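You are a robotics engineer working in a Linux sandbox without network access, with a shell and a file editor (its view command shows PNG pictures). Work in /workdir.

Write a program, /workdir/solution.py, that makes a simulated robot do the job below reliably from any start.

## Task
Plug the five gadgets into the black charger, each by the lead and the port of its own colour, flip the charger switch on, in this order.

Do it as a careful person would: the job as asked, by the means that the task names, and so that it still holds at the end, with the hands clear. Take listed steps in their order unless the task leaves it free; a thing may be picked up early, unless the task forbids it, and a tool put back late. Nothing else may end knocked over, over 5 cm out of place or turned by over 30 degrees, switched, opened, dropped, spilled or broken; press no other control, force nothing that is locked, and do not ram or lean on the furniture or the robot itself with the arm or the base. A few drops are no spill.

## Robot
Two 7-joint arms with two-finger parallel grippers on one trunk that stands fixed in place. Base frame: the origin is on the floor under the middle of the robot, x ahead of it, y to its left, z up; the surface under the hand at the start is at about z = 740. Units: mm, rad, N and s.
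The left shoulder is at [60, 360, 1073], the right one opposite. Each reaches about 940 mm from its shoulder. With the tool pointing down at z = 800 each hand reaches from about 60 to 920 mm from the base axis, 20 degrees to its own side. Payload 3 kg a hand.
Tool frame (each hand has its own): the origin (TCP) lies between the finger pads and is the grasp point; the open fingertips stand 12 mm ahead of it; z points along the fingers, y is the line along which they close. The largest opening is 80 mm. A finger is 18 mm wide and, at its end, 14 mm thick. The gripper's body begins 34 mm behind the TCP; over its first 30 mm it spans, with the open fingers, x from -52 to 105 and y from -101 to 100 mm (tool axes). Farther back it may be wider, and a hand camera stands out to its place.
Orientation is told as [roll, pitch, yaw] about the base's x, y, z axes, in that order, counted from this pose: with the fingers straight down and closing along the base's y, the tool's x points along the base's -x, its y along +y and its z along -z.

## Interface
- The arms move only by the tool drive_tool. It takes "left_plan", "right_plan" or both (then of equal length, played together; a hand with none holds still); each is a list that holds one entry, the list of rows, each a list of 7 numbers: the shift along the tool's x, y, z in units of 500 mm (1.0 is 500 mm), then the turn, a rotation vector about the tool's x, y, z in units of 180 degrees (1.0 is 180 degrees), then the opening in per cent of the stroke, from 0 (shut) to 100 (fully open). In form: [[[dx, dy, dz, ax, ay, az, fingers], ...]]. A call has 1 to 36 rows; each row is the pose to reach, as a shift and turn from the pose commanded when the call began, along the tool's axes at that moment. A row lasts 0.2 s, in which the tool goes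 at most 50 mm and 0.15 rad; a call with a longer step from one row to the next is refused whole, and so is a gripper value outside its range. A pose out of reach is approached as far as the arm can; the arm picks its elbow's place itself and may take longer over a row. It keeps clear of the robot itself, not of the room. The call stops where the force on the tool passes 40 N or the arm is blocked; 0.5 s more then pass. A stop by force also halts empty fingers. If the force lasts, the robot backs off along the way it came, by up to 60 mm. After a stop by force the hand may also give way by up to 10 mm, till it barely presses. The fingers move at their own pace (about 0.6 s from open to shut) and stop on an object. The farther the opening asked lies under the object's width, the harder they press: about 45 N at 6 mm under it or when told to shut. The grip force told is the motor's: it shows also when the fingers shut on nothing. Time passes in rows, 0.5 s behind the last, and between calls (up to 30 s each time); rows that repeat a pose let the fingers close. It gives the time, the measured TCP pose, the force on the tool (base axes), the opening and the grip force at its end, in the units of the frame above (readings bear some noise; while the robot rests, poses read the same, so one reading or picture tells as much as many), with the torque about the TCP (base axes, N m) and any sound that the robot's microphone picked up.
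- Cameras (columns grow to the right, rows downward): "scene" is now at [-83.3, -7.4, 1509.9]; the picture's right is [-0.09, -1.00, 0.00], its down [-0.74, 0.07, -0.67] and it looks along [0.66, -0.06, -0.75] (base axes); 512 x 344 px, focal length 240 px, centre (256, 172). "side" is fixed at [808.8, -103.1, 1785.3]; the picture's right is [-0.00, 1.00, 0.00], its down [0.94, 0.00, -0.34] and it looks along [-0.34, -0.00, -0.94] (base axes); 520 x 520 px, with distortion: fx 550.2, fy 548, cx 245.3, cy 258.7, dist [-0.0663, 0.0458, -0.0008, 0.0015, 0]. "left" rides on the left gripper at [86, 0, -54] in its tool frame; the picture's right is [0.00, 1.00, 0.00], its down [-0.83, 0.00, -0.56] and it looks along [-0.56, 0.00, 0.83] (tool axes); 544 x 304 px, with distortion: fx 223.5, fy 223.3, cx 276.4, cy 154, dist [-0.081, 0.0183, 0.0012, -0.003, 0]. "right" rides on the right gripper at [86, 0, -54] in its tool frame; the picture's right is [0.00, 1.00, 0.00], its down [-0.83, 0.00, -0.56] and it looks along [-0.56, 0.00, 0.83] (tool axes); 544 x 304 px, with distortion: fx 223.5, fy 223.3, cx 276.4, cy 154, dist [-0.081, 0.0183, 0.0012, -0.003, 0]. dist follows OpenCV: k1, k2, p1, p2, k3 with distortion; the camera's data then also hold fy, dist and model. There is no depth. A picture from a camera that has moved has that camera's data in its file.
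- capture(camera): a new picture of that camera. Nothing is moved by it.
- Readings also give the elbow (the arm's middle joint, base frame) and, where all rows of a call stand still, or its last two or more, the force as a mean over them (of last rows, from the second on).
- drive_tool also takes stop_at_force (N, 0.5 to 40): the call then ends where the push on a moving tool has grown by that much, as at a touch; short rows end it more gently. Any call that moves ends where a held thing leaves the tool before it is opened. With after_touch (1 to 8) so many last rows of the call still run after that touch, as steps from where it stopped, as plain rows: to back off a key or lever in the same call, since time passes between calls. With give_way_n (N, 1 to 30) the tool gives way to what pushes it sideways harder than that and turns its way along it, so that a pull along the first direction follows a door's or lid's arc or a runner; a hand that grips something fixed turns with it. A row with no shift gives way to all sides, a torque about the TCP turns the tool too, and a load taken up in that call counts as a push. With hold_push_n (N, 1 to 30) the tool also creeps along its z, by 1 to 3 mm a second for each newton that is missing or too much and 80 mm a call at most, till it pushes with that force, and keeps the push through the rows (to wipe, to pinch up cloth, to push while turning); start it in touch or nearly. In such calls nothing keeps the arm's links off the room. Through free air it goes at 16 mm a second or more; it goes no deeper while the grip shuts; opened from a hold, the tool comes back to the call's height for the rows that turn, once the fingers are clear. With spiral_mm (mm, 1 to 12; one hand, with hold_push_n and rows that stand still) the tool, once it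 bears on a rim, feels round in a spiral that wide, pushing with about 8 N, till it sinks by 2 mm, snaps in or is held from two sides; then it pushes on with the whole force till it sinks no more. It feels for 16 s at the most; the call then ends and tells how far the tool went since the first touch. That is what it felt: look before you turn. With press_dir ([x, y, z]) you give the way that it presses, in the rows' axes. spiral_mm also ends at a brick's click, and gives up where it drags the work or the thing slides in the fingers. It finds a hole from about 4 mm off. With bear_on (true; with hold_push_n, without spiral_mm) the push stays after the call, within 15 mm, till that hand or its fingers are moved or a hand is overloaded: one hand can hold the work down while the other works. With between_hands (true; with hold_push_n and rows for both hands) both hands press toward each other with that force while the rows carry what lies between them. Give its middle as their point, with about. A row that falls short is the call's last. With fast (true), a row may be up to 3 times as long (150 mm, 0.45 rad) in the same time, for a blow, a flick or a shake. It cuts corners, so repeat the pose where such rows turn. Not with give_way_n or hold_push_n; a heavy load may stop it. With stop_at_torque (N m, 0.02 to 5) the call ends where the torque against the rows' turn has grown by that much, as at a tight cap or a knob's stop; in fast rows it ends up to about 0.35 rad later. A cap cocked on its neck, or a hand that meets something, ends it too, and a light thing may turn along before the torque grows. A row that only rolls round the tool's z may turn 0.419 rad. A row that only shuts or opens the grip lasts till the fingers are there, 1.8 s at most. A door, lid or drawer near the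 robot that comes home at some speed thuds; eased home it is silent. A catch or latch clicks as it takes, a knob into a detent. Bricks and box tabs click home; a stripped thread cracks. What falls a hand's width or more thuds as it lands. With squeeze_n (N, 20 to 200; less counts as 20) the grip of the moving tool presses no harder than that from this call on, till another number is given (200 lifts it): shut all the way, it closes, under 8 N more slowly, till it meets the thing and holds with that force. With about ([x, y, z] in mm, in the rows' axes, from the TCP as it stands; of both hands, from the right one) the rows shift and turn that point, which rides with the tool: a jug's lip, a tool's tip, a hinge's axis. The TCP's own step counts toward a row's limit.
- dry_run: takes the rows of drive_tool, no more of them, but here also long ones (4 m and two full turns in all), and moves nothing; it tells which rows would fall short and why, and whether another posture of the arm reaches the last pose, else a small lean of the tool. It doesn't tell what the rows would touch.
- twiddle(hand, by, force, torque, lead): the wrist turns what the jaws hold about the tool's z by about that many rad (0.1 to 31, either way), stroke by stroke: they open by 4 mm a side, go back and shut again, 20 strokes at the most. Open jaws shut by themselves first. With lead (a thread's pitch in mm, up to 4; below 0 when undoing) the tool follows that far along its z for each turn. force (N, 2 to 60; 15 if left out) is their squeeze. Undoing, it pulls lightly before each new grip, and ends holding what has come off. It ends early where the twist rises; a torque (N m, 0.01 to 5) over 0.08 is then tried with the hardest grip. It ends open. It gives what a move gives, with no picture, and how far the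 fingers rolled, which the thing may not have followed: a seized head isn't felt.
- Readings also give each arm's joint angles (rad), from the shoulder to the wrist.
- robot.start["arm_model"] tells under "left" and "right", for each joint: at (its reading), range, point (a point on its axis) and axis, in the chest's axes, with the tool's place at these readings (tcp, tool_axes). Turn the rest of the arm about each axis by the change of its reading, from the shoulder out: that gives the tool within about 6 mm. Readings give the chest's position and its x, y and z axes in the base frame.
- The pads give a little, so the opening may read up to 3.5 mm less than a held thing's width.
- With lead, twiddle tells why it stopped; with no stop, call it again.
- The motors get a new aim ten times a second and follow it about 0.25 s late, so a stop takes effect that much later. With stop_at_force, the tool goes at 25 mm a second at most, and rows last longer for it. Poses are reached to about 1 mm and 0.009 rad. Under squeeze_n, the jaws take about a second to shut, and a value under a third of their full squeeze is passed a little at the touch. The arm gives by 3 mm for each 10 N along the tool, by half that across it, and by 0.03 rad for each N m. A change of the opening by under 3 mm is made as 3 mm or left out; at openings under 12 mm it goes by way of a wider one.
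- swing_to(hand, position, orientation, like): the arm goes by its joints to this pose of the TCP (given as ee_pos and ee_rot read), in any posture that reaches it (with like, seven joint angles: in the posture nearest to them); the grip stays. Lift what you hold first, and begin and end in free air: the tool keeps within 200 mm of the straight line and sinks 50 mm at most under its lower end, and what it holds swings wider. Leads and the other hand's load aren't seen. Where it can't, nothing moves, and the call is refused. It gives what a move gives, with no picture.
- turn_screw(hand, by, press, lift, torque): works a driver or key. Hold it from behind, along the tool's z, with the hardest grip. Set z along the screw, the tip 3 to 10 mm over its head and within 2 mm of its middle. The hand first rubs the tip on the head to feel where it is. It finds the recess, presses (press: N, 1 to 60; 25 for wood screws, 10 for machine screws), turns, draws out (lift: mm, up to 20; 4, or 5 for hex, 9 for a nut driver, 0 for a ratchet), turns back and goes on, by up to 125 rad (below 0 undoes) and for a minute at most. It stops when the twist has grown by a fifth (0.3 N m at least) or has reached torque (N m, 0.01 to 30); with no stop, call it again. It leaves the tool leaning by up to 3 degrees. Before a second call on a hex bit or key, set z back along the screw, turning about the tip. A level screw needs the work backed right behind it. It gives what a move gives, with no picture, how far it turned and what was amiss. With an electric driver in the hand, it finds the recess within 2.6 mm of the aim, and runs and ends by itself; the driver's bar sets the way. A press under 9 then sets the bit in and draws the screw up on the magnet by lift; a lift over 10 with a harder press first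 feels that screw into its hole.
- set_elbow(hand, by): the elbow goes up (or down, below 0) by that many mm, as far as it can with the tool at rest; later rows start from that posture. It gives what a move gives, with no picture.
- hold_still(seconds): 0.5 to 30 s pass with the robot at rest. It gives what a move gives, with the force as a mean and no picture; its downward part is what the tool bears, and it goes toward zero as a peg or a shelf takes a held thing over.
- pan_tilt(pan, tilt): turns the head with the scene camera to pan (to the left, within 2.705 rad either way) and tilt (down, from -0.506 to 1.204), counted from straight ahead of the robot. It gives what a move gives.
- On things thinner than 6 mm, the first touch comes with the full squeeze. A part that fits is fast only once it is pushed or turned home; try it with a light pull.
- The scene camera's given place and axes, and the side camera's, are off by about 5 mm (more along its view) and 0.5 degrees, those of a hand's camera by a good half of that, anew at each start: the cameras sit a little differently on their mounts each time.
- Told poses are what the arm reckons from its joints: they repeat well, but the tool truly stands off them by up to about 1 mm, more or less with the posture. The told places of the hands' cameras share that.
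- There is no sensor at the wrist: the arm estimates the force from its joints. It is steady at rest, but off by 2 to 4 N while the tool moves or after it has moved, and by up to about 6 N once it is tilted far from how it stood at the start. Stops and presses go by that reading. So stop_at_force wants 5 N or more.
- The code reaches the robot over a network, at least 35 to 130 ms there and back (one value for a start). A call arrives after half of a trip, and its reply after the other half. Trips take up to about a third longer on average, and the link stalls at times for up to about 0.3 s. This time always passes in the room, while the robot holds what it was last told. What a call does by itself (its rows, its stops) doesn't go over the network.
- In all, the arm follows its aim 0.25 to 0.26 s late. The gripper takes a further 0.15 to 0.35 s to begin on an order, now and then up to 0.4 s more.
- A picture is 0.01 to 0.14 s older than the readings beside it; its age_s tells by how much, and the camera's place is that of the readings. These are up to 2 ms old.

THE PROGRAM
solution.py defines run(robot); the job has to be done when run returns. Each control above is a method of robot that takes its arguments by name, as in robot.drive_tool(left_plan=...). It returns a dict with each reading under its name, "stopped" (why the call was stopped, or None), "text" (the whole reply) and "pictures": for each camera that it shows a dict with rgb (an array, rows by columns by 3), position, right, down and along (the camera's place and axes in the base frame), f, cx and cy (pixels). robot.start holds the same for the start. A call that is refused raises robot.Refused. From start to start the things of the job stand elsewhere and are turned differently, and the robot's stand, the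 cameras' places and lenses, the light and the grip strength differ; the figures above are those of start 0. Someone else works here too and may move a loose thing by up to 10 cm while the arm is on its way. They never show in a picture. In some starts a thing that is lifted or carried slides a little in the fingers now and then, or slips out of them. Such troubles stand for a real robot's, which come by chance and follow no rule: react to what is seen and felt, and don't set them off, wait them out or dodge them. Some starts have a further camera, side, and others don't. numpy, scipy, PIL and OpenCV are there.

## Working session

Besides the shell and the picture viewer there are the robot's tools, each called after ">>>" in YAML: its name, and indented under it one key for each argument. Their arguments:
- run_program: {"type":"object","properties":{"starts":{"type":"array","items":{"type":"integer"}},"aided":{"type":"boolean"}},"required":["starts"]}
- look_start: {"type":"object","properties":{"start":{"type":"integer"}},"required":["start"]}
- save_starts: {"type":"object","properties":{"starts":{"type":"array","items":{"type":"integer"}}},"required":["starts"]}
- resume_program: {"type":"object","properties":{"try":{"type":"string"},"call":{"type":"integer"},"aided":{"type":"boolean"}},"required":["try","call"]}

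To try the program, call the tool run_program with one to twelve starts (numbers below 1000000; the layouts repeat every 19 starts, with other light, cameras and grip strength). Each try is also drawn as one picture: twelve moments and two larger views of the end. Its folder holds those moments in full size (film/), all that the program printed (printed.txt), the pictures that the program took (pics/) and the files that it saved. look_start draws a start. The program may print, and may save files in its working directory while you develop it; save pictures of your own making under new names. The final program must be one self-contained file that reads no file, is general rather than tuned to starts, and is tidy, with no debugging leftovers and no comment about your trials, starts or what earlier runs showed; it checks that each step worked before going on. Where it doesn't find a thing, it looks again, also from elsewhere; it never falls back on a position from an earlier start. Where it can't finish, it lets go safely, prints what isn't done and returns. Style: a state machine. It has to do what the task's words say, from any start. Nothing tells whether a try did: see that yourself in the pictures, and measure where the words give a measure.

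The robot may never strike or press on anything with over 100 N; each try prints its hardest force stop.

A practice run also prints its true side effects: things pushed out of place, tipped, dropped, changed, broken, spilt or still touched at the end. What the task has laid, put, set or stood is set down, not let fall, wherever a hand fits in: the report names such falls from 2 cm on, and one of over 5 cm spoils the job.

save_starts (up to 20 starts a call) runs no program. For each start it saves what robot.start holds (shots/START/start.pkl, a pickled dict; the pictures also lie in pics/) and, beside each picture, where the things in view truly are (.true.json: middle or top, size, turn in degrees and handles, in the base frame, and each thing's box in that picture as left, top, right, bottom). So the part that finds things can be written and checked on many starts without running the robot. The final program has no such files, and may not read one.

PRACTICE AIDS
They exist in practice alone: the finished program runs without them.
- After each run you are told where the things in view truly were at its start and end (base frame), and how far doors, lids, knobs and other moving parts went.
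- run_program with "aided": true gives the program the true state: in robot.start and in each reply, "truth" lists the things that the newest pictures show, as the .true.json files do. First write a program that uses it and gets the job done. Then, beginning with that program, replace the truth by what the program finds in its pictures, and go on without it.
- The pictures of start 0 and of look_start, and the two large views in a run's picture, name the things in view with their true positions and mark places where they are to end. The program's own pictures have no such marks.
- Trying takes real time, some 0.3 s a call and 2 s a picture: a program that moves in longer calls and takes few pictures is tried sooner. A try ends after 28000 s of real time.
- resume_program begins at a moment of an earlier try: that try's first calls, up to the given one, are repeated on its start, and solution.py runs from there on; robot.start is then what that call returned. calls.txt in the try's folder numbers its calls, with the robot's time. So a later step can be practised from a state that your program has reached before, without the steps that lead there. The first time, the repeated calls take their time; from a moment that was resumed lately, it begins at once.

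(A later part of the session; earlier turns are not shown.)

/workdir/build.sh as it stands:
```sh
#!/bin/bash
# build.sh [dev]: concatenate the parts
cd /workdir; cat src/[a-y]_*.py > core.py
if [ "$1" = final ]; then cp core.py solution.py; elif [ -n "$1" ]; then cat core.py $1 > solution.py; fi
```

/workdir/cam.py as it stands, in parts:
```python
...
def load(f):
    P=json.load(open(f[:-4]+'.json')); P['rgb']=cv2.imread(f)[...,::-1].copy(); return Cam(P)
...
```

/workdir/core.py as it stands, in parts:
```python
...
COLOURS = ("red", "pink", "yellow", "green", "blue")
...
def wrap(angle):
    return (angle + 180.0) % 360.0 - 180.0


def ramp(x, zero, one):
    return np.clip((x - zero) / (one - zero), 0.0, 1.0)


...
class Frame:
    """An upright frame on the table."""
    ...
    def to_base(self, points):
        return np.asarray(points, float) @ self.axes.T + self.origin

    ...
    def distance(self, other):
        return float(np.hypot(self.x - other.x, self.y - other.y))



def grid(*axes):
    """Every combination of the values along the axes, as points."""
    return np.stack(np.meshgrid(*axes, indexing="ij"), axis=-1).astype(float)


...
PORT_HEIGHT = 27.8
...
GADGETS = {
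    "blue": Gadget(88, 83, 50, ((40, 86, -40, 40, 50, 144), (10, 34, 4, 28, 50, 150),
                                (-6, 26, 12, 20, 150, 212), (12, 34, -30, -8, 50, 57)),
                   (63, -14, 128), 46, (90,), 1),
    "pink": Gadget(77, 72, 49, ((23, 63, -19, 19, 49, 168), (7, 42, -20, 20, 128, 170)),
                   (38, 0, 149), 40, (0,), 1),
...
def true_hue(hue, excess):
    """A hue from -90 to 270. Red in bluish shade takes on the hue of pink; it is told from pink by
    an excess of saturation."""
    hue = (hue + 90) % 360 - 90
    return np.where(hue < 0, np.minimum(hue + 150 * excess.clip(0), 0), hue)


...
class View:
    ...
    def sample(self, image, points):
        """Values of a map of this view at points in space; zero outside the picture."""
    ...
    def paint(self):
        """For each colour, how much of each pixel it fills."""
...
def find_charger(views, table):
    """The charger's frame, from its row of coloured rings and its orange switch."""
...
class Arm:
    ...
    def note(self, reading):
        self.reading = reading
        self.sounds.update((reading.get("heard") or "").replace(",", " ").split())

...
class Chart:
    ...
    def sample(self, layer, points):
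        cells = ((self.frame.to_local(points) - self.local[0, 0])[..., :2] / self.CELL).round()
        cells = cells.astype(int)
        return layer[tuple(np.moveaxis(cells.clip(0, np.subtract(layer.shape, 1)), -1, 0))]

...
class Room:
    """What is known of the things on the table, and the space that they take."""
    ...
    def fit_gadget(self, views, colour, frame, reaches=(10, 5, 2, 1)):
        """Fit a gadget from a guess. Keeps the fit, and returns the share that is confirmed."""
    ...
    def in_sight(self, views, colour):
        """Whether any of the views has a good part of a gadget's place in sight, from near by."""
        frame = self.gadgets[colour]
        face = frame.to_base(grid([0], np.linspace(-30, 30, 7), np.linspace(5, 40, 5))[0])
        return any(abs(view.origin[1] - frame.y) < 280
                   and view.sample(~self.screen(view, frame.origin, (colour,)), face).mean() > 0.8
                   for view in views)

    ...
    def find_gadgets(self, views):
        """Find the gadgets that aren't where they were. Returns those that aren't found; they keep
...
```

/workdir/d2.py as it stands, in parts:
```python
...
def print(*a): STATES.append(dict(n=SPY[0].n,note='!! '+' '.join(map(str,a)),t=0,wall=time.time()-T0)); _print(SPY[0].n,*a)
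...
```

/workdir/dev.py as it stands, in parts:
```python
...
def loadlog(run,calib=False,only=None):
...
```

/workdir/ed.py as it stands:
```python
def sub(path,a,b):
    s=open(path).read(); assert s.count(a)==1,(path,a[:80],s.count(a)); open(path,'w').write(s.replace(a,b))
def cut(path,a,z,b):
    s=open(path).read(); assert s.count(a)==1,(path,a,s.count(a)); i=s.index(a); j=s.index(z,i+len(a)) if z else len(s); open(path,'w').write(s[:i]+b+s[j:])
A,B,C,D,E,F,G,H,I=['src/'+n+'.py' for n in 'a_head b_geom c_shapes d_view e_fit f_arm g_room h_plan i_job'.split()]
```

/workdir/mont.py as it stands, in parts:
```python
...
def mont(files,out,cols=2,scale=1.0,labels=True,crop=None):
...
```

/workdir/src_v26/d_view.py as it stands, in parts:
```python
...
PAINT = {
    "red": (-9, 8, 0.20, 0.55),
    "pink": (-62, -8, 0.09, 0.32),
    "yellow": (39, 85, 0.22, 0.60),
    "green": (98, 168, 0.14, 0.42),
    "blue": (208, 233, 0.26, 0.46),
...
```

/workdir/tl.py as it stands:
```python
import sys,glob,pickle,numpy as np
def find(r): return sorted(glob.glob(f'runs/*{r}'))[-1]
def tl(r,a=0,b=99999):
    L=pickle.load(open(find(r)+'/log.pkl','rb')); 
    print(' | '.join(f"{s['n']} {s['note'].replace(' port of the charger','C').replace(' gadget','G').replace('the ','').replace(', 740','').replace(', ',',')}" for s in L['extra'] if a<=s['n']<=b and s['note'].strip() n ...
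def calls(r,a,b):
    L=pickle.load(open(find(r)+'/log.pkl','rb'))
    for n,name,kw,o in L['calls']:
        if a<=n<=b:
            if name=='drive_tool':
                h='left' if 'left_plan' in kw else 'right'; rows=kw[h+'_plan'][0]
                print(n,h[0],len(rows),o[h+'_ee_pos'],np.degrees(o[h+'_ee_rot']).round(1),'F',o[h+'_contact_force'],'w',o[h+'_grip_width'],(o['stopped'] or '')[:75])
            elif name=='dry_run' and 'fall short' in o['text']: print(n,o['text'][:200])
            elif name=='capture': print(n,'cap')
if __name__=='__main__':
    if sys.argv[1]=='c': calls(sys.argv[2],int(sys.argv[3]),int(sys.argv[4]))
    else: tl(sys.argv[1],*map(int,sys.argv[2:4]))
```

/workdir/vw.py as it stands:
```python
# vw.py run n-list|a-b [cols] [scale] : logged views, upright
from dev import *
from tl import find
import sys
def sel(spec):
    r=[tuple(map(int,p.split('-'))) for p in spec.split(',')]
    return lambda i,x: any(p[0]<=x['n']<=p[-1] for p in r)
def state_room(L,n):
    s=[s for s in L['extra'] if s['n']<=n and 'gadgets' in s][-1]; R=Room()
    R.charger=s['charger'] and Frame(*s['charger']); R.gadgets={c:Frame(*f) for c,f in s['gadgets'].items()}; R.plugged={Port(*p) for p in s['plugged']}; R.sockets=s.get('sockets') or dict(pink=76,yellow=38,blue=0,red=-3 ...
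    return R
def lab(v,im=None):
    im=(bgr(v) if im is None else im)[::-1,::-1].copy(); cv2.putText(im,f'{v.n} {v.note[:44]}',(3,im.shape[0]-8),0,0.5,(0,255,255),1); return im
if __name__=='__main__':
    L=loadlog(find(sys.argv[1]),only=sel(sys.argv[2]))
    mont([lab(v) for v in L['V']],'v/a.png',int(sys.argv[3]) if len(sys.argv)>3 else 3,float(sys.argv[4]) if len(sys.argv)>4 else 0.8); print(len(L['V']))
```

```bash
cd /workdir; python tl.py 033_start1087 0 1400 | cut -c1-1300; sed -n 1,110p src/d_view.py
```

```text
0 survey  | 30 !! Gadgets not found: pink. | 30 survey  | 58 !! Gadgets not found: pink. | 58 survey  | 86 !! Gadgets not found: pink. | 86 survey  | 114 !! Gadgets not found: pink. | 114 survey  | 142 !! Gadgets not found: pink. | 142 survey  | 170 push red right | 183 push pink left | 200 push blue left | 217 carry yellow right | 235 push green right | 248 push yellow right | 265 identify  | 268 sort  | 277 !! The pinkG isn't where it was. | 277 recover  | 278 survey  | 306 sort  | 314 shelve red 2 | 330 sort  | 336 shelve yellow 2 | 353 sort  | 509 !! The left hand has no free path. | 509 recover  | 511 survey  | 768 !! it found no way there; nothing moved | 768 recover  | 770 survey  | 1054 sort  | 1062 !! The pinkG isn't where it was. | 1062 recover  | 1063 survey  | 1091 sort  | 1099 shelve green 2 | 1099 pick greenC [314,-11,-75] left | 1110 lay greenC [317,-7,-71] [15,0,0,-3,1,0] | 1116 sort  | 1125 shelve green 2 | 1125 pick greenC [355,2,-76] left | 1136 lay greenC [358,5,-72] [15,0,0,-10,1,0] | 1142 sort  | 1151 shelve green 2 | 1170 sort  | 1179 sort  | 1188 shelve pink 2 | 1205 sort  | 1211 shelve blue 2 | 1228 sort  | 1364 !! The right hand has no free path. | 1364 recover  | 1366 survey  wall 4289

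# --------------------------------------------------------------------------- pictures

# Hue window and the saturations at which a pixel counts as none and as all of the colour.
PAINT = {
    "red": (-9, 8, 0.20, 0.55),
    "pink": (-62, -8, 0.09, 0.32),
    "yellow": (39, 85, 0.22, 0.60),
    "green": (98, 168, 0.14, 0.42),
    "blue": (208, 233, 0.26, 0.46),
    "orange": (17, 30, 0.50, 0.68),
    "reddish": (-62, 10, 0.13, 0.38),
}
# The paint by which a plug is outlined. Light and shade make parts of red and pink plugs look alike.
PLUG_PAINT = {colour: "reddish" if colour in ("red", "pink") else colour for colour in COLOURS}
# Hue window of the tint that a cord gives to the table, and its strength from close by.
TINTS = {"pink": (-55, -11, 0.32), "red": (-11, 22, 0.77), "yellow": (32, 70, 0.88),
         "green": (72, 170, 0.44), "blue": (185, 262, 0.68)}


def true_hue(hue, excess):
    """A hue from -90 to 270. Red in bluish shade takes on the hue of pink; it is told from pink by
    an excess of saturation."""
    hue = (hue + 90) % 360 - 90
    return np.where(hue < 0, np.minimum(hue + 150 * excess.clip(0), 0), hue)


def told_place(picture):
    axes = np.column_stack([picture["right"], picture["down"], picture["along"]])
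    return np.array(picture["position"], float), Rotation.from_matrix(axes).as_matrix()


class Camera:
    """Lens, colour cast and mounting of a hand camera, from a picture taken at rest."""
    MARGIN = np.array([24, 12])

    def __init__(self, picture, tool):
        origin, axes = told_place(picture)
        self.tool = (tool.position - origin) @ axes, axes.T @ tool.rotation
        lens = np.array([[picture["f"], 0, picture["cx"]],
                         [0, picture.get("fy", picture["f"]), picture["cy"]], [0, 0, 1]], float)
        ideal = lens.copy()
        ideal[:2, 2] += self.MARGIN
        size = np.array(picture["rgb"].shape[1::-1])
        self.focal, self.centre = np.diag(ideal)[:2], ideal[:2, 2]
        self.maps = cv2.initUndistortRectifyMap(
            lens, np.array(picture.get("dist", np.zeros(5)), float), None, ideal,
            tuple(map(int, size + 2 * self.MARGIN)), cv2.CV_32FC1)
        self.inside = np.all([(m > 1) & (m < n - 2) for m, n in zip(self.maps, size)], axis=0)
        self.mount = np.zeros(6)
        pixels = picture["rgb"].reshape(-1, 3).astype(np.float32)
        top = pixels.max(axis=1)
        grey = pixels[(pixels.min(axis=1) > 0.7 * top) & (top > 60) & (top < 245)]
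        self.cast = (np.median(grey / grey.mean(axis=1, keepdims=True), axis=0)
                     if len(grey) > 500 else np.ones(3, np.float32))


class View:
    """An undistorted, white-balanced picture, and where it was taken from."""

    def __init__(self, camera, picture, opening):
        self.camera, self.opening = camera, opening
        self.rgb = cv2.remap(picture["rgb"].astype(np.float32), *camera.maps,
                             cv2.INTER_CUBIC).clip(0, 255) / camera.cast
        self.told = origin, axes = told_place(picture)
        self.tool = origin + axes @ camera.tool[0], axes @ camera.tool[1]
        self.remount(camera.mount)

    def remount(self, mount):
        origin, axes = self.told
        self.origin = origin + axes @ mount[:3]
        self.axes = axes @ Rotation.from_rotvec(mount[3:], degrees=True).as_matrix()

    def from_tool(self, points):
        return np.asarray(points, float) @ self.tool[1].T + self.tool[0]

    def depth(self, points):
        return (np.asarray(points) - self.origin) @ self.axes[:, 2]

    def project(self, points):
        local = (np.asarray(points) - self.origin) @ self.axes
        return (local[..., :2] / np.maximum(local[..., 2:], 3.0) * self.camera.focal
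                + self.camera.centre)

    def hit(self, pixels, point, normal=UP):
        """Where the rays through the pixels meet a plane."""
        flat = (np.asarray(pixels, float) - self.camera.centre) / self.camera.focal
        rays = flat @ self.axes[:, :2].T + self.axes[:, 2]
        return self.origin + rays * (((point - self.origin) @ normal) / (rays @ normal))[..., None]

    def sample(self, image, points):
        """Values of a map of this view at points in space; zero outside the picture."""
        points = np.asarray(points)
        pixels = self.project(points).astype(np.float32)
        pixels[self.depth(points) < 5] = -9
        values = cv2.remap(image.astype(np.float32, copy=False),
                           pixels.reshape(-1, pixels.shape[-2], 2), None, cv2.INTER_LINEAR)
        return values.reshape(points.shape[:-1] + image.shape[2:])

    def outline(self, corners):
        return cv2.convexHull(self.project(corners).astype(np.float32))[:, 0]

    def cover(self, solids, grow=0):
        """Mask of the pixels that convex solids cover."""
        mask = np.zeros(self.rgb.shape[:2], np.uint8)
        for corners in solids:
            if self.depth(corners).max() > 5:
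                cv2.fillConvexPoly(mask, self.outline(corners).clip(-9e3, 9e3).round()
                                   .astype(np.int32), 1)
        return cv2.dilate(mask, np.ones((2 * grow + 1,) * 2, np.uint8)) > 0
```

```bash
cd /workdir && cat > t86.py <<'E'
from vw import *
L=loadlog(find(sys.argv[1]),only=sel(sys.argv[2])); ims=[]
for v in L['V']:
    ims.append(lab(v)); ims.append(lab(v,np.repeat((v.paint[sys.argv[3]]*255).astype(np.uint8)[...,None],3,2)))
mont(ims,'v/a.png',4,0.8); print([v.n for v in L['V']])
E
timeout 200 python t86.py 033_start1087 1-14,265-277 pink
```

```text
[7, 10, 13, 265, 268, 274, 277]
```

View /workdir/v/a.png

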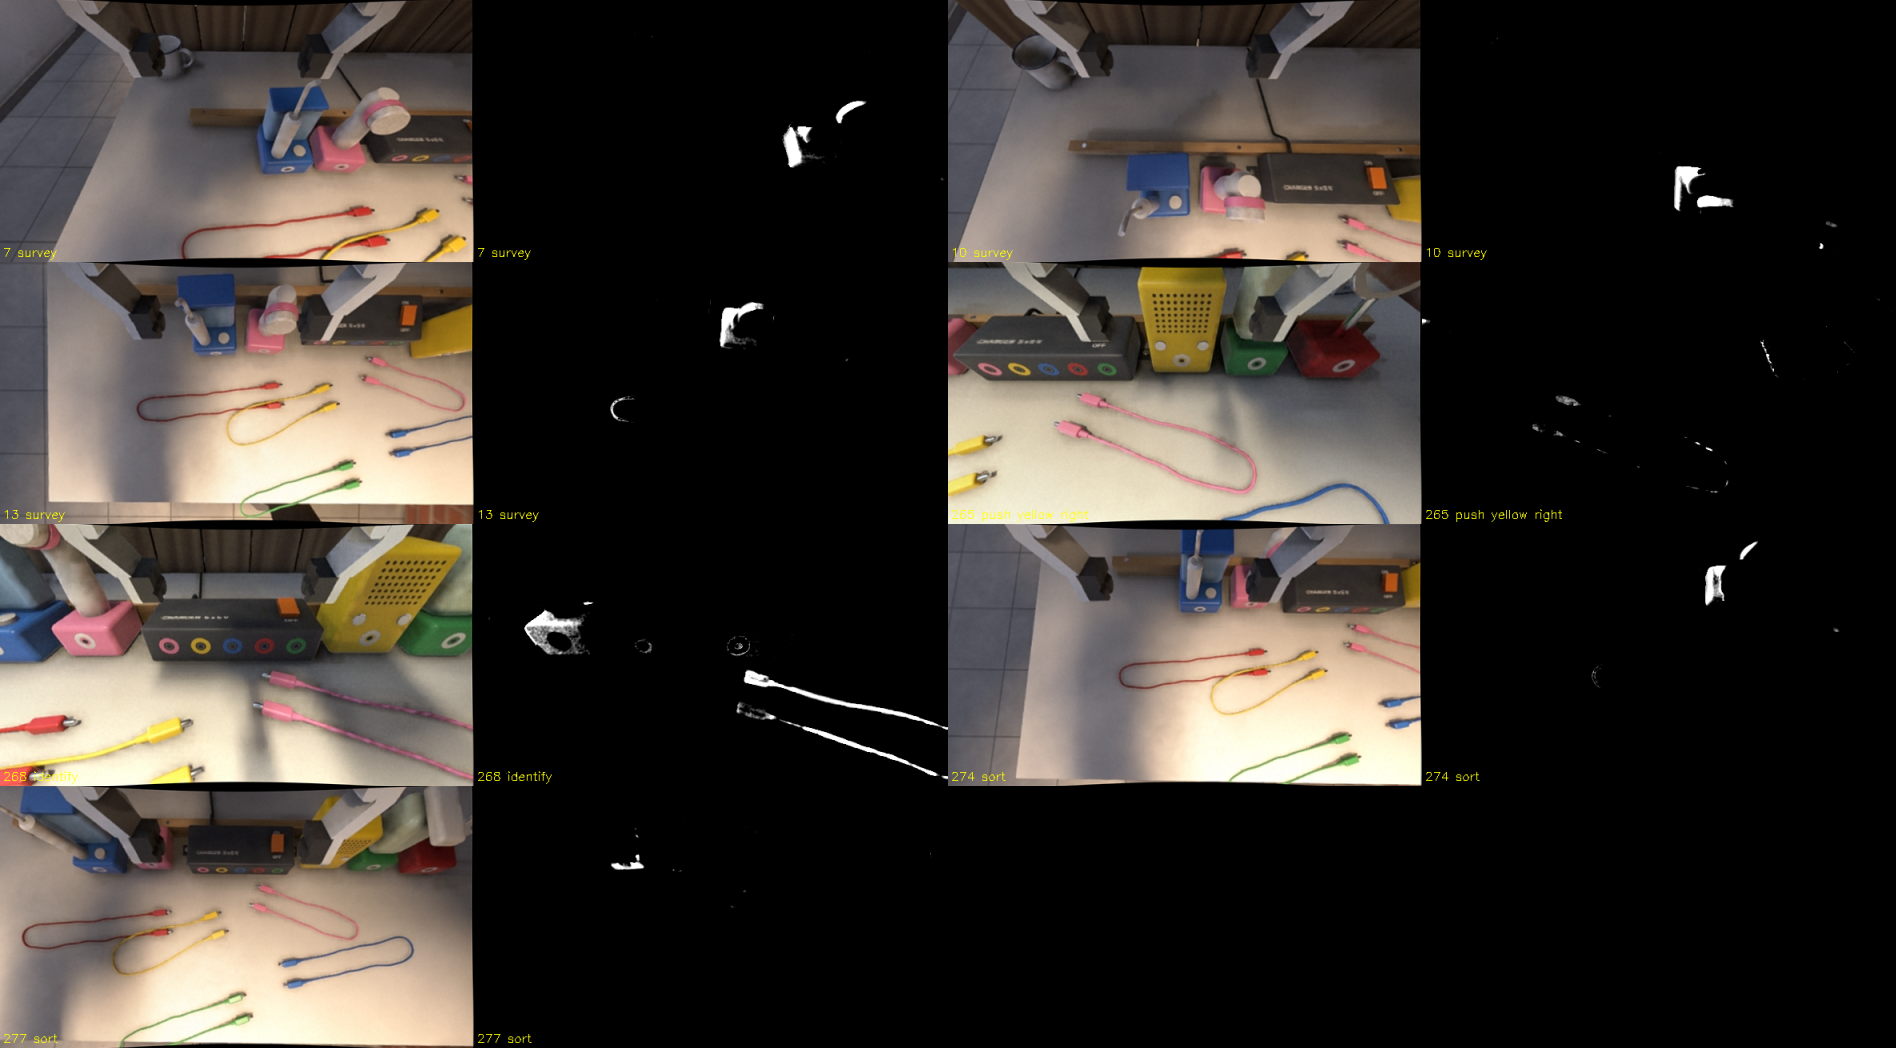

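```bash
cd /workdir && sed -n 111,151p src/d_view.py; grep -n "paint\[" src/*.py | cut -c1-170; sed -n 1,45p src/e_fit.py
```

```text
    @cached_property
    def clear(self):
        """Mask of the pixels that show the room rather than the hand's own fingers."""
        fingers = [self.from_tool(corners) for corners in finger_solids(self.opening)]
        return self.camera.inside & ~self.cover(fingers, grow=1)

    @cached_property
    def paint(self):
        """For each colour, how much of each pixel it fills."""
        hue, saturation, value = cv2.split(
            cv2.cvtColor(cv2.GaussianBlur(self.rgb, (0, 0), 0.6), cv2.COLOR_RGB2HSV))
        hue, lit = true_hue(hue, saturation - 0.46), ramp(value, 18, 32)
        return {name: (ramp(hue, low - 2, low + 2) * ramp(hue, high + 2, high - 2)
                       * ramp(saturation, none, full) * lit).astype(np.float32)
                for name, (low, high, none, full) in PAINT.items()}

    @cached_property
    def any_paint(self):
        return np.max([self.paint[colour] for colour in COLOURS], axis=0)

    def cords(self, points, shown):
        """For each colour, which points of a grid on the table its lead covers. Cords are too
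        thin to show their full colour, so they are told by how they tint their surroundings."""
        rgb = self.rgb.clip(0, 255 / self.camera.cast.max())  # glare is white
        light = np.log(self.sample(cv2.GaussianBlur(rgb, (0, 0), 0.6), points) + 8)
        mask = np.repeat(shown[..., None], 3, axis=2).astype(np.float32)
        tint = (light - light.mean(axis=2, keepdims=True)) * mask
        tint += (1 - mask) * cv2.blur(tint, (41, 41)) / (cv2.blur(mask, (41, 41)) + 1e-4)
        tint -= cv2.medianBlur((128 + 250 * tint).clip(0, 255).astype(np.uint8), 35) / 250 - 0.51
        tint = (tint * mask) @ np.array([[0.816, 0], [-0.408, 0.707], [-0.408, -0.707]])
        strength = np.linalg.norm(tint, axis=2)
        across, along = np.moveaxis(cv2.GaussianBlur(tint * strength[..., None], (0, 0), 1), 2, 0)
        hue = true_hue(np.degrees(np.arctan2(along, across)), strength - 0.42)
        sharpness, layers = 145 / self.depth(points).clip(145), {}
        for colour, (low, high, full) in TINTS.items():
            own = (strength * (hue > low) * (hue <= high)).astype(np.float32)
            peak, least = cv2.dilate(own, np.ones((7, 7))), np.maximum(0.07, full * sharpness / 3)
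            layers[colour] = ramp(own / (peak + 1e-3), 0.45, 0.7) * ramp(own / least, 0.72, 1.28)
        return layers

src/d_view.py:130:        return np.max([self.paint[colour] for colour in COLOURS], axis=0)
src/d_view.py:155:        cord, inner = self.paint[PLUG_PAINT[colour]] > 0.6, np.ones((7, 7))
src/d_view.py:162:        others = np.max([self.paint[other] for other in set(PLUG_PAINT.values()) - {name}], axis=0)
src/d_view.py:164:        return (cv2.dilate(solid, np.ones((3, 3))) > 0) & (self.paint[name] < 0.7)
src/e_fit.py:31:        -profiles(view.paint[colour], pixels, normals, steps), steps)
src/e_fit.py:77:        switch = switch + view.sample(view.paint["orange"] * view.clear, places + SWITCH)
src/e_fit.py:124:    paint = view.paint[colour] * ~screen
src/g_room.py:204:            patches = cv2.erode(view.paint[colour] * ~self.screen(view), np.ones((15, 15)))
src/g_room.py:228:                paint = cv2.morphologyEx(view.paint[colour], cv2.MORPH_OPEN, np.ones((4, 4)))
src/g_room.py:260:        shares = np.array([view.sample(view.paint[colour], points).mean(axis=1) for colour in COLOURS])
src/g_room.py:321:        return view.sample(view.paint[paint], points)[shown].mean() if shown.mean() > 0.4 else None


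def trace_outline(view, frame, solids, colour, screen, reach):
    """Points on a model's outline, the pixels at which its colour ends there, the outline's
    normals in the picture, and whether an end was found."""
    points, normals = [], []
    for corners in solids:
        if view.depth(frame.to_base(corners)).min() < 15:
            continue
        pixels = view.project(frame.to_base(corners))
        hull = cv2.convexHull(pixels.astype(np.float32), returnPoints=False)[:, 0]
        others = view.cover([frame.to_base(c) for c in solids if c is not corners], 1)
        for a, b in zip(hull, np.roll(hull, -1)):
            edge = pixels[b] - pixels[a]
            length = np.linalg.norm(edge)
            count = min(int(length / 1.5), 14)
            normal = edge[::-1] * [1, -1] / max(length, 1e-6)
            for share in (np.arange(count) + 0.5) / max(count, 1):
                column, row = (pixels[a] + share * edge).round().astype(int)
                if (0 <= row < others.shape[0] and 0 <= column < others.shape[1]
                        and not others[row, column] and not screen[row, column]):
                    points.append(corners[a] + share * (corners[b] - corners[a]))
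                    normals.append(normal)
    if len(points) < 4:
        return None
    points, normals = np.array(points), np.array(normals)
    pixels = view.project(frame.to_base(points))
    span = 2.5 + reach * view.camera.focal[0] / view.depth(frame.origin)
    steps = np.arange(-span, span + 0.1, 0.5)
    offset, steepness = strongest_rise(
        -profiles(view.paint[colour], pixels, normals, steps), steps)
    return points, pixels + normals * offset[:, None], normals, steepness > 0.04


def fit_outline(views, frame, solids, colour, screens, reaches=(8, 4, 2, 1)):
    """Shift and turn a model on the table till its outline lies on the edges of its colour.

    Screens are masks of what stands in the way in each view. Returns the frame and the share
    of the outline that is confirmed.
    """
    for reach in reaches:
        traces = [(view, trace) for view, screen in zip(views, screens)
                  if (trace := trace_outline(view, frame, solids, colour, screen, reach))]
        if not traces:
            return frame, 0.0
```

```bash
cd /workdir && cat > t87.py <<'E'
# hue / saturation of the pink and red gadgets' faces
from vw import *
for d in sorted(sum([glob.glob(f'runs/{r}_*') for r in sys.argv[1:]],[])):
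    L=loadlog(d,only=lambda i,x:x['note'].startswith(('push pink','push red','carry pink','carry red','identify'))); o={}
    for v in L['V']:
        R=state_room(L,v.n+8 if not v.note.startswith('id') else v.n)
        nxt=[s for s in L['extra'] if s['n']>=v.n and 'gadgets' in s][0]
        if nxt['n']!=v.n: continue
        for c in ('pink','red'):
            if c not in v.note: continue
            F=Frame(*nxt['gadgets'][c]); w=GADGETS[c].width/2-6
            p=F.to_base(grid([0],[-w,-w+3,w-3,w],np.linspace(10,32,5))[0]); rgb=v.sample(v.rgb,p).reshape(1,-1,3)
            h=cv2.cvtColor(rgb/255,cv2.COLOR_RGB2HSV)[0]; o[c]=(int(np.median((h[:,0]+90)%360-90)),round(float(np.median(h[:,1])),2))
    print(d[-4:],*o.get('pink',''),'/',*o.get('red',''),end=' | ')
E
timeout 550 python t87.py 033 029 024
```

```text
1049 -14 0.42 / -4 0.72 | 1050 -25 0.42 / -3 0.71 | 1051 -20 0.44 / 1 0.69 | 1052 -16 0.43 / -2 0.68 | 1053 -31 0.41 / 2 0.71 | 1054 -18 0.43 / -1 0.71 | 1055 -22 0.42 / 2 0.74 | 1056 -19 0.42 / -1 0.67 | 1057 -26 0.43 / 0 0.65 | 1058 -21 0.44 / 0 0.71 | 1059 -9 0.45 / 2 0.72 | 1060 -11 0.43 / 1 0.7 | 1061 -18 0.42 / 1 0.68 | 1062 -17 0.43 / -1 0.73 | 1063 -20 0.43 / 0 0.71 | 1064 -19 0.44 / 1 0.68 | 1065 -24 0.42 / -2 0.69 | 1066 -17 0.44 / 0 0.67 | 1067 -18 0.43 / 1 0.71 | 1068 -17 0.43 / 0 0.78 | 1070 -21 0.43 / 2 0.7 | 1071 -35 0.41 / -1 0.7 | 1075 -24 0.43 / -3 0.66 | 1079 -19 0.43 / -1 0.7 | 1080 -21 0.43 / 0 0.67 | 1082 -16 0.43 / 1 0.68 | 1083 -19 0.41 / 1 0.69 | 1084 -25 0.43 / 0 0.67 | 1087 -19 0.44 / 0 0.74 | 1088 -24 0.42 / -1 0.7 | 1089 -17 0.42 / 2 0.71 | 1091 -22 0.42 / 1 0.7 | 1092 -30 0.42 / -1 0.67 | 1093 -23 0.43 / 1 0.7 | 1095 -25 0.42 / 0 0.65 | 1098 -11 0.43 / 2 0.71 | 
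```

```bash
cd /workdir && cp core.py core26.py && python - <<'E'
from ed import *
sub(D,'''        """For each colour, how much of each pixel it fills."""
''','''        """For each colour, how much of each pixel it fills. Pink in warm light takes on the hue
        of red, but is pale throughout."""
''')
sub(D,'''        hue, lit = true_hue(hue, saturation - 0.46), ramp(value, 18, 32)
''','''        hue, lit = true_hue(hue, saturation - 0.46), ramp(value, 18, 32)
        hue -= 13 * (np.abs(hue) < 9) * ramp(cv2.dilate(saturation, np.ones((5, 5))), 0.58, 0.50)
''')
E
./build.sh; grep -n "any_paint" src/*.py | cut -c1-160; grep -n "import" dev.py; cat > t88.py <<'E'
# pink/red gadget fits and ring shares on logged views
from vw import *
for d in sorted(sum([glob.glob(f'runs/{r}_*') for r in sys.argv[1:]],[])):
    S=pickle.load(open(d+'/log.pkl','rb'))['extra']; n0=[s['n'] for s in S if s['n']>5][0]; n1=[s['n'] for s in S if s['note'].startswith('identify')][0]
    L=loadlog(d,only=lambda i,x:8<x['n']<=n0 or n1<x['n']<=n1+12)
    first=[s for s in L['extra'] if s.get('charger') and not s['note'].startswith('survey')][0]
    V=[v for v in L['V'] if v.n<=n0]; V=V[:3]+V[4:]; R=state_room(L,first['n']); o=[]
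    for c in ('pink','red'):
        k=R.gadgets[c]; q=R.fit_gadget(V,c,k,(3,1.5)); o.append(f"{q:.2f}/{R.gadgets[c].distance(k):.0f}"); R.gadgets[c]=k
    R=state_room(L,n1); W=[v for v in L['V'] if v.n>n1]
    a=np.linspace(0,2*np.pi,12,endpoint=False); ring=np.column_stack([0*a,9*np.cos(a),9*np.sin(a)+PORT_HEIGHT])
    sh=[[W[0].sample(W[0].paint[c],R.charger.to_base(ring+[0,v,0])).mean() for v in (76,-38)] for c in ('pink','red')]
    p=[R.fit_gadget(W[1:3],'pink',R.gadgets['pink'],(8,4,2))]*R.in_sight(W[1:3],'pink')
    print(d[-2:],*o,f"{sh[0][0]+sh[1][1]-sh[0][1]-sh[1][0]:.1f}",*[f"{x:.2f}" for x in p],end=' | ')
print()
E
(timeout 280 python t88.py 033 029 024 > o_new.txt &) ; mkdir -p old && cp core26.py old/core.py && cp dev.py vw.py tl.py t88.py old/ && cd old && ln -sfn ../runs runs && timeout 280 python t88.py 033 029 024; sleep 5; cat ../o_new.txt
```

```text
src/d_view.py:131:    def any_paint(self):
src/e_fit.py:72:        paint = view.any_paint * view.clear
1:import pickle,glob,numpy as np,cv2,json,time
2:from scipy.spatial.transform import Rotation as Rot
3:import core; from core import *
4:from mont import mont
49 0.60/0 0.90/0 2.0 | 50 0.72/1 0.97/0 2.0 | 51 0.69/0 0.77/0 2.0 | 52 0.72/0 0.71/0 2.0 0.80 | 53 0.74/0 0.83/0 2.0 | 54 0.82/0 0.79/1 2.0 | 55 0.63/0 0.99/0 2.0 | 56 0.70/0 0.97/0 2.0 | 57 0.74/0 0.94/0 2.0 | 58 0.75/0 0.75/0 2.0 | 59 0.54/0 0.80/0 2.0 | 60 0.73/0 0.89/0 2.0 | 61 0.71/0 0.92/0 2.0 0.64 | 62 0.65/0 0.86/0 2.0 | 63 0.73/0 0.79/0 2.0 | 64 0.77/0 0.87/0 2.0 | 65 0.71/0 0.82/0 2.0 | 66 0.82/0 0.87/0 2.0 0.71 | 67 0.70/0 0.77/0 2.0 | 68 0.43/1 0.73/0 2.0 | 70 0.75/0 0.91/0 2.0 | 71 0.84/0 0.99/0 2.0 0.88 | 75 0.65/0 0.97/0 2.0 | 79 0.77/0 0.98/0 2.0 | 80 0.72/0 0.87/0 2.0 0.87 | 82 0.66/0 0.74/0 2.0 | 83 0.76/0 0.90/0 2.0 | 84 0.70/0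 0.87/0 2.0 | 87 0.31/1 0.87/0 0.7 0.45 | 88 0.75/1 0.99/0 2.0 | 89 0.69/0 0.95/0 2.0 | 91 0.81/0 1.00/0 2.0 | 92 0.70/1 1.00/6 2.0 | 93 0.80/0 0.89/0 2.0 | 95 0.82/0 0.97/0 2.0 | 98 0.76/0 0.92/0 2.0 | 
49 0.70/1 0.70/2 2.0 | 50 0.79/1 0.81/0 2.0 | 51 0.75/1 0.81/0 2.0 | 52 0.71/1 0.71/0 2.0 0.98 | 53 0.93/1 0.84/0 2.0 | 54 0.83/0 0.65/0 2.0 | 55 0.77/1 0.99/0 2.0 | 56 0.78/1 0.97/0 2.0 | 57 0.95/0 0.89/0 2.0 | 58 0.74/1 0.75/0 2.0 | 59 0.91/1 0.84/0 2.0 | 60 0.84/0 0.68/1 2.0 | 61 0.82/1 0.82/1 2.0 0.87 | 62 0.73/1 0.85/0 2.0 | 63 0.86/1 0.65/0 2.0 | 64 0.86/1 0.87/0 2.0 | 65 0.84/0 0.82/0 2.0 | 66 0.82/1 0.78/0 2.0 0.94 | 67 0.80/1 0.68/0 2.0 | 68 0.64/0 0.77/1 2.0 | 70 0.94/0 0.91/0 2.0 | 71 0.94/0 0.99/0 2.0 0.94 | 75 0.76/1 0.96/0 2.0 | 79 0.86/1 0.74/1 2.0 | 80 0.85/1 0.78/0 2.0 0.98 | 82 0.79/1 0.64/0 2.0 | 83 0.85/1 0.90/0 2.0 | 84 0.84/1 0.87/0 2.0 | 87 0.76/0 0.69/0 2.0 0.65 | 88 0.87/1 0.92/0 2.0 | 89 0.90/1 0.96/0 2.0 | 91 0.95/1 1.00/0 2.0 | 92 0.79/1 0.95/6 2.0 | 93 0.94/1 0.89/0 2.0 | 95 0.92/0 0.98/0 2.0 | 98 0.88/0 0.75/0 2.0 | 
```

```bash
cd /workdir && grep -n "def ramp" -A3 src/*.py | cut -c1-140; python - <<'E'
from ed import *
cut(D,'''        hue -= 13 * (np.abs(hue) < 9)''','''    @cached_property
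    def any_paint''','''        pale, shares = ramp(cv2.dilate(saturation, np.ones((5, 5))), 0.58, 0.50), {}
        for name, (low, high, none, full) in PAINT.items():
            high += 13 * pale if name == "pink" else 0
            shares[name] = (ramp(hue, low - 2, low + 2) * ramp(hue, high + 2, high - 2)
                            * ramp(saturation, none, full) * lit).astype(np.float32)
        return shares

''')
E
./build.sh; sed -n 116,136p src/d_view.py; cat > t89.py <<'E'
# the whole search on the logged first survey
from vw import *
for d in sorted(sum([glob.glob(f'runs/{r}_*') for r in sys.argv[2:]],[]))[int(sys.argv[1])::2]:
    S=pickle.load(open(d+'/log.pkl','rb'))['extra']; n0=[s['n'] for s in S if s['n']>5][0]
    L=loadlog(d,only=lambda i,x:8<x['n']<=n0)
    first=[s for s in L['extra'] if s.get('charger') and not s['note'].startswith('survey')][0]
    V=L['V'][:3]+L['V'][4:]; T=state_room(L,first['n']); R=Room(); R.charger=find_charger(V,740); lost=R.find_gadgets(V)
    print(d[-2:],*lost,f"{R.charger.distance(T.charger):.0f}",*[f"{c[0]}{R.gadgets[c].distance(T.gadgets[c]):.0f}/{wrap(R.gadgets[c].yaw-T.gadgets[c].yaw):.0f}" for c in COLOURS if R.gadgets[c].distance(T.gadgets[c])>1.5 or abs(wrap(R.gadgets[c].yaw-T.gadgets[c].yaw))>2],end=' | ',flush=True)
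print()
E
(timeout 560 python t89.py 1 033 029 024 > o_new.txt &) ; timeout 560 python t89.py 0 033 029 024; sleep 10; cat o_new.txt
```

```text
src/b_geom.py:12:def ramp(x, zero, one):
src/b_geom.py-13-    return np.clip((x - zero) / (one - zero), 0.0, 1.0)
src/b_geom.py-14-
src/b_geom.py-15-
        return self.camera.inside & ~self.cover(fingers, grow=1)

    @cached_property
    def paint(self):
        """For each colour, how much of each pixel it fills. Pink in warm light takes on the hue
        of red, but is pale throughout."""
        hue, saturation, value = cv2.split(
            cv2.cvtColor(cv2.GaussianBlur(self.rgb, (0, 0), 0.6), cv2.COLOR_RGB2HSV))
        hue, lit = true_hue(hue, saturation - 0.46), ramp(value, 18, 32)
        pale, shares = ramp(cv2.dilate(saturation, np.ones((5, 5))), 0.58, 0.50), {}
        for name, (low, high, none, full) in PAINT.items():
            high += 13 * pale if name == "pink" else 0
            shares[name] = (ramp(hue, low - 2, low + 2) * ramp(hue, high + 2, high - 2)
                            * ramp(saturation, none, full) * lit).astype(np.float32)
        return shares

    @cached_property
    def any_paint(self):
        return np.max([self.paint[colour] for colour in COLOURS], axis=0)

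    def cords(self, points, shown):
49 0 | 51 0 | 53 0 | 55 0 | 57 0 b7/-1 | 59 0 | 61 0 | 63 0 | 65 0 | 67 0 | 70 0 | 75 0 | 80 0 | 83 0 | 87 0 | 89 0 | 92 0 | 95 0 | 
50 0 p2/1 | 52 0 | 54 0 | 56 0 | 58 0 | 60 0 | 62 0 | 64 0 | 66 0 | 68 0 | 71 0 | 79 0 | 82 0 | 84 0 | 88 0 | 91 0 | 93 0 | 98 0 | 
```

```bash
cd /workdir && python tl.py c 033_start1087 345 360 | cut -c1-150 | head -14; python tl.py c 033_start1087 505 800 | grep -v "fall short" | cut -c1-150 | head; python tl.py c 033_start1087 1220 1232 | cut -c1-150;  python tl.py c 033_start1087 2205 2240 | cut -c1-150 | tail -8; sed -n 764,772p runs/033_start1087/calls.txt;  sed -n 2228,2238p runs/033_start1087/calls.txt
```

```text
345 l 1 [409.3, 254.3, 752.4] [-0.1 -0.2 15.3] F [0.0, -0.2, 3.4] w 24.3 
346 l 6 [409.3, 254.2, 752.4] [-0.1 -0.2 14.8] F [0.4, -0.4, 4.4] w 1.9 
347 l 22 [509.9, 153.4, 1051.6] [ 0.2 -0.3 32. ] F [-0.5, -1.6, 0.3] w 1.9 
348 l 22 [514.3, 465.0, 950.6] [ 0.1 -0.1 94.8] F [0.6, -0.6, 0.5] w 1.9 
349 l 13 [312.5, 446.6, 767.5] [ 0.1 -0.1 94.8] F [3.1, 0.0, 1.5] w 1.9 
350 l 6 [312.5, 447.1, 767.6] [ 0.1 -0.1 94.8] F [1.3, -0.2, 0.8] w 80.2 
351 l 3 [313.3, 447.3, 792.6] [ 0.   0.  94.9] F [-0.3, -2.4, -0.4] w 80.2 
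352 l 6 [313.3, 447.2, 792.7] [ 0.   0.  94.9] F [-0.8, -2.4, -0.3] w 80.2 
353 cap
354 left hand would fall short: row 2, 3, 4, 5, 6 (row 2: joint 4 at its end (1 is at the shoulder); short by 79.0 mm and 0.419 rad; another posture o
355 left hand would fall short: row 2, 3, 4, 5, 6 (row 2: joint 4 at its end (1 is at the shoulder); short by 71.0 mm and 0.419 rad; another posture o
356 left hand would fall short: row 1, 2, 3, 4, 5, 6 (row 1: joint 4 at its end (1 is at the shoulder); short by 77.0 mm and 0.0 rad; another posture 
357 left hand would fall short: row 1, 2, 3, 4, 5, 6 (row 1: joint 4 at its end (1 is at the shoulder); short by 77.0 mm and 0.0 rad; another posture 
358 left hand would fall short: row 1, 2, 3, 4, 5, 6 (row 1: joint 4 at its end (1 is at the shoulder); short by 147.0 mm and 0.0 rad; another posture
510 l 3 [313.3, 447.2, 792.7] [ 0.   0.  94.9] F [-0.9, -2.5, -0.3] w 80.2 
511 l 6 [313.3, 447.2, 792.7] [ 0.   0.  94.9] F [-0.8, -2.4, -0.2] w 80.2 
769 l 3 [313.3, 447.2, 792.7] [ 0.   0.  94.9] F [-0.7, -2.5, -0.2] w 80.2 
770 l 6 [313.3, 447.2, 792.7] [ 0.   0.  94.9] F [-0.8, -2.4, -0.3] w 80.2 
1220 r 1 [463.7, -360.9, 752.4] [ 0.1 -0.1 15.2] F [-1.0, -0.1, -1.1] w 24.3 
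1221 r 6 [463.7, -360.9, 752.4] [ 0.1 -0.1 15.2] F [-0.9, -0.2, -1.0] w 1.5 
1222 r 22 [424.2, -128.1, 1079.5] [0.  0.1 7.9] F [0.3, 0.2, -0.7] w 1.5 
1223 r 22 [390.3, -215.7, 865.7] [  0.1   0.1 -41.8] F [0.1, 0.4, -1.4] w 1.5 
1224 r 7 [317.9, -295.6, 767.1] [  0.1   0.1 -41.7] F [-1.1, -0.8, -2.2] w 1.5 
1225 r 6 [317.8, -295.6, 767.0] [  0.1   0.1 -41.7] F [-1.2, -0.5, -2.1] w 79.8 
1226 r 3 [318.2, -295.8, 791.9] [  0.    0.1 -41.8] F [-0.1, -0.2, -2.4] w 79.8 
1227 r 6 [319.2, -295.7, 793.0] [  0.1   0.1 -41.7] F [-0.9, 0.4, -2.4] w 79.8 
1228 cap
1229 right hand would fall short: row 2, 3, 4 (row 2: joint 4 at its end (1 is at the shoulder); short by 146.0 mm and 0.436 rad; another posture of t
1230 right hand would fall short: row 2, 3, 4 (row 2: joint 4 at its end (1 is at the shoulder); short by 135.0 mm and 0.436 rad; another posture of t
1231 right hand would fall short: row 1, 2, 3, 4 (row 1: joint 4 at its end (1 is at the shoulder); short by 77.0 mm and 0.0 rad; another posture of t
1232 right hand would fall short: row 1, 2, 3, 4 (row 1: joint 4 at its end (1 is at the shoulder); short by 77.0 mm and 0.0 rad; another posture of t
2227 r 6 [595.3, -387.8, 777.6] [  0.2 -23.8   0. ] F [-0.3, -1.8, 1.7] w 23.9 
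2228 r 3 [577.5, -387.4, 818.8] [  0.1 -23.9   0. ] F [0.2, 0.1, 0.9] w 23.9 
2230 r 7 [568.4, -363.8, 870.0] [ 0.1 -0.1  0.8] F [0.0, 0.0, -0.9] w 23.9 
2231 cap
2233 r 9 [589.5, -499.6, 1080.4] [0. 0. 0.] F [-0.6, -0.1, -1.0] w 79.4 
2235 r 3 [590.5, -499.7, 1125.4] [0. 0. 0.] F [-0.2, -1.2, -1.2] w 79.4 
2237 r 5 [590.1, -499.6, 1080.5] [0. 0. 0.] F [0.1, -0.5, 0.4] w 79.4 
2240 l 6 [555.2, 428.3, 1009.6] [ 0.1 -0.1  0. ] F [0.9, -0.1, 3.1] w 79.4 
764 551.1 s dry_run
765 551.2 s dry_run
766 551.3 s dry_run
767 551.4 s dry_run
768 552.2 s drive_tool
769 553.0 s drive_tool
770 553.1 s dry_run
771 553.2 s dry_run
772 553.2 s dry_run
2228 2041.2 s dry_run
2229 2043.1 s drive_tool
2230 2043.2 s capture
2231 2043.6 s dry_run
2232 2046.4 s drive_tool
2233 2047.6 s drive_tool
2234 2047.7 s dry_run
2235 2049.2 s drive_tool
2236 2052.8 s swing_to
2237 2052.8 s dry_run
2238 2054.6 s drive_tool
```

```bash
cd /workdir && python - <<'E'
import pickle
L=pickle.load(open('runs/033_start1087/log.pkl','rb'))
for n,name,kw,o in L['calls']:
    if n in (351,352): print(n,name,[[round(x,3) for x in r] for r in kw['left_plan'][0]][::5],o['text'][:420].replace('\n',' '),o['left_joint angles'],o['left_elbow'])
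    if name in('swing_to',) or (name=='set_elbow' and 350<n<520): print(n,name,{k:v for k,v in kw.items() if k in('position','by')},o['text'][:70].replace('\n',' '),o[kw['hand']+'_joint angles'])
    if n==2233: print(o['right_joint angles'])
T=[(n,o['text']) for n,name,kw,o in L['calls'] if name=='dry_run' and 353<n<509]
import collections,re
print(collections.Counter(re.sub(r'[\d.]+ (mm|rad)','',t[t.find('(row'):t.find(';')]) for n,t in T).most_common(6))
E
```

```text
186 swing_to {'position': [590, -500, 1080]} t: 191.9 left_ee_pos: [589.9, 500.1, 1080.0] left_ee_rot: [-0.004, 0.0 [-0.138, -0.005, -0.122, 2.053, 0.003, 1.093, -0.262]
203 swing_to {'position': [590, 500, 1080]} t: 218.1 left_ee_pos: [590.1, 500.2, 1080.0] left_ee_rot: [0.0, 0.004, [-0.009, -0.002, -0.25, 2.046, -0.002, 1.101, -0.26]
220 swing_to {'position': [590, 500, 1080]} t: 243.5 left_ee_pos: [590.2, 500.2, 1079.8] left_ee_rot: [0.0, 0.004, [-0.061, -0.002, -0.197, 2.047, -0.002, 1.1, -0.26]
251 swing_to {'position': [590, -500, 1080]} t: 292.2 left_ee_pos: [589.8, 499.8, 1080.1] left_ee_rot: [0.0, 0.004, [-0.447, -0.005, 0.187, 2.051, 0.003, 1.098, -0.262]
271 swing_to {'position': [590, -500, 1080]} t: 320.0 left_ee_pos: [590.0, 499.9, 1080.3] left_ee_rot: [0.0, 0.004, [-0.442, -0.002, 0.183, 2.047, 0.002, 1.101, -0.26]
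351 drive_tool [[0.0, 0.0, -0.03, 0.0, 0.0, 0.0, 100.0]] t: 510.0 left_ee_pos: [313.3, 447.3, 792.6] left_ee_rot: [0.0, 0.0, 1.656] left_contact_force: [-0.3, -2.4, -0.4] left_moment: [0.34, -0.01, -0.02] left_grip_width: 80.2 left_grasp_force: 0.0 left_joint angles: [-0.956, 0.087, 0.368, 3.032, -0.848, 0.042, 1.915] left_elbow: [144.0, 428.1, 1381.0] left hand out of reach, approached as far as the arm can: row 2 (row 2: joint 4 at its end (1 is at the shoulder); short b [-0.956, 0.087, 0.368, 3.032, -0.848, 0.042, 1.915] [144.0, 428.1, 1381.0]
352 drive_tool [[0.002, -0.023, -0.01, 0.0, 0.0, 0.0, 100.0], [0.012, -0.139, -0.06, 0.0, 0.0, 0.0, 100.0]] t: 510.7 left_ee_pos: [313.3, 447.2, 792.7] left_ee_rot: [0.0, 0.0, 1.656] left_contact_force: [-0.8, -2.4, -0.3] left_moment: [0.37, -0.04, -0.02] left_grip_width: 80.2 left_grasp_force: 0.0 left_joint angles: [-0.956, 0.087, 0.368, 3.033, -0.845, 0.042, 1.911] left_elbow: [144.0, 428.1, 1381.0] left hand out of reach, approached as far as the arm can: row 1 (row 1: the arm would meet the robot's body; short by 12.0 [-0.956, 0.087, 0.368, 3.033, -0.845, 0.042, 1.911] [144.0, 428.1, 1381.0]
382 set_elbow {'by': -80} t: 513.8 left_ee_pos: [313.3, 447.2, 792.7] left_ee_rot: [0.0, 0.0, 1. [-0.956, 0.087, 0.368, 3.033, -0.845, 0.042, 1.911]
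411 set_elbow {'by': 300} t: 516.8 left_ee_pos: [313.3, 447.2, 792.7] left_ee_rot: [0.0, 0.0, 1. [-0.956, 0.087, 0.368, 3.033, -0.845, 0.042, 1.911]
452 set_elbow {'by': 300} t: 520.7 left_ee_pos: [313.3, 447.2, 792.7] left_ee_rot: [0.0, 0.0, 1. [-0.956, 0.087, 0.368, 3.033, -0.845, 0.042, 1.911]
481 set_elbow {'by': -80} t: 523.8 left_ee_pos: [313.3, 447.2, 792.7] left_ee_rot: [0.0, 0.0, 1. [-0.956, 0.087, 0.368, 3.033, -0.845, 0.042, 1.911]
1027 swing_to {'position': [430, 300, 1080]} t: 579.2 left_ee_pos: [429.7, 299.8, 1080.2] left_ee_rot: [0.004, -0.0 [0.082, -0.548, 0.075, 2.583, 0.04, 1.105, 0.129]
1028 swing_to {'position': [590, 500, 1080]} t: 581.0 left_ee_pos: [589.8, 500.0, 1079.5] left_ee_rot: [-0.001, -0. [-0.23, -0.005, -0.028, 2.053, 0.002, 1.093, -0.26]
1119 swing_to {'position': [590, 500, 1080]} t: 689.2 left_ee_pos: [590.1, 500.3, 1080.0] left_ee_rot: [-0.002, -0. [0.667, -0.01, -0.923, 2.054, -0.005, 1.091, -0.257]
1145 swing_to {'position': [590, 500, 1080]} t: 734.4 left_ee_pos: [590.0, 500.2, 1080.0] left_ee_rot: [-0.004, 0.0 [1.651, 0.003, -1.911, 2.046, 0.007, 1.103, -0.267]
1154 swing_to {'position': [590, 500, 1080]} t: 748.0 left_ee_pos: [590.4, 499.9, 1079.9] left_ee_rot: [-0.004, -0. [1.878, 0.007, -2.14, 2.051, 0.012, 1.094, -0.264]
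1173 swing_to {'position': [590, 500, 1080]} t: 822.8 left_ee_pos: [590.1, 499.4, 1080.2] left_ee_rot: [0.002, 0.0, [0.953, -0.014, -1.206, 2.053, -0.017, 1.094, -0.244]
1182 swing_to {'position': [590, 500, 1080]} t: 834.8 left_ee_pos: [590.0, 500.0, 1080.1] left_ee_rot: [0.002, 0.00 [0.644, -0.005, -0.901, 2.049, -0.007, 1.1, -0.257]
1623 swing_to {'position': [430, -300, 1080]} t: 1008.4 left_ee_pos: [590.2, 500.1, 1079.9] left_ee_rot: [0.002, 0.0 [0.089, -0.545, 0.066, 2.58, 0.037, 1.108, 0.126]
1624 swing_to {'position': [590, -500, 1080]} t: 1010.1 left_ee_pos: [590.2, 500.2, 1079.9] left_ee_rot: [0.002, 0.0 [-0.223, -0.002, -0.037, 2.047, 0.003, 1.098, -0.26]
1625 swing_to {'position': [590, 500, 1080]} t: 1012.4 left_ee_pos: [590.1, 500.2, 1079.9] left_ee_rot: [0.002, 0.0 [0.635, -0.005, -0.892, 2.049, -0.007, 1.1, -0.257]
1640 swing_to {'position': [590, 500, 1080]} t: 1026.5 left_ee_pos: [590.3, 500.4, 1080.2] left_ee_rot: [0.002, -0. [0.567, -0.01, -0.824, 2.054, -0.009, 1.089, -0.25]
1705 swing_to {'position': [590, 500, 1080]} t: 1108.8 left_ee_pos: [590.3, 500.2, 1079.5] left_ee_rot: [-0.002, 0. [0.038, -0.003, -0.297, 2.049, 0.002, 1.096, -0.258]
1751 swing_to {'position': [590, 500, 1080]} t: 1172.9 left_ee_pos: [590.2, 499.8, 1080.3] left_ee_rot: [-0.002, -0 [-0.471, -0.005, 0.213, 2.051, 0.003, 1.096, -0.262]
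1801 swing_to {'position': [590, -500, 1080]} t: 1250.8 left_ee_pos: [590.2, 499.8, 1080.1] left_ee_rot: [-0.002, 0. [-0.457, -0.002, 0.201, 2.047, -0.003, 1.1, -0.255]
2005 swing_to {'position': [590, 500, 1080]} t: 1587.1 left_ee_pos: [589.8, 500.5, 1080.2] left_ee_rot: [-0.002, 0. [-0.489, -0.003, 0.23, 2.049, 0.003, 1.098, -0.262]
2169 swing_to {'position': [590, 500, 1080]} t: 1937.2 left_ee_pos: [590.1, 500.4, 1079.5] left_ee_rot: [-0.002, 0. [-0.038, -0.003, -0.222, 2.051, 0.002, 1.096, -0.26]
2197 swing_to {'position': [590, 500, 1080]} t: 1996.4 left_ee_pos: [589.8, 499.6, 1080.1] left_ee_rot: [0.002, -0. [-0.454, -0.007, 0.195, 2.054, 0.002, 1.093, -0.26]
[1.196, 0.665, -1.693, 2.009, 0.689, 1.302, -0.745]
2238 swing_to {'position': [590, -500, 1080]} t: 2052.8 left_ee_pos: [589.5, 500.0, 1079.9] left_ee_rot: [0.0, -0.00 [-0.07, -0.005, -0.188, 2.049, 0.0, 1.098, -0.26]
[('(row 1: joint 4 at its end (1 is at the shoulder)', 113), ('(row 2: joint 4 at its end (1 is at the shoulder)', 36), ("(row 2: the arm would meet the robot's body", 2)]
```

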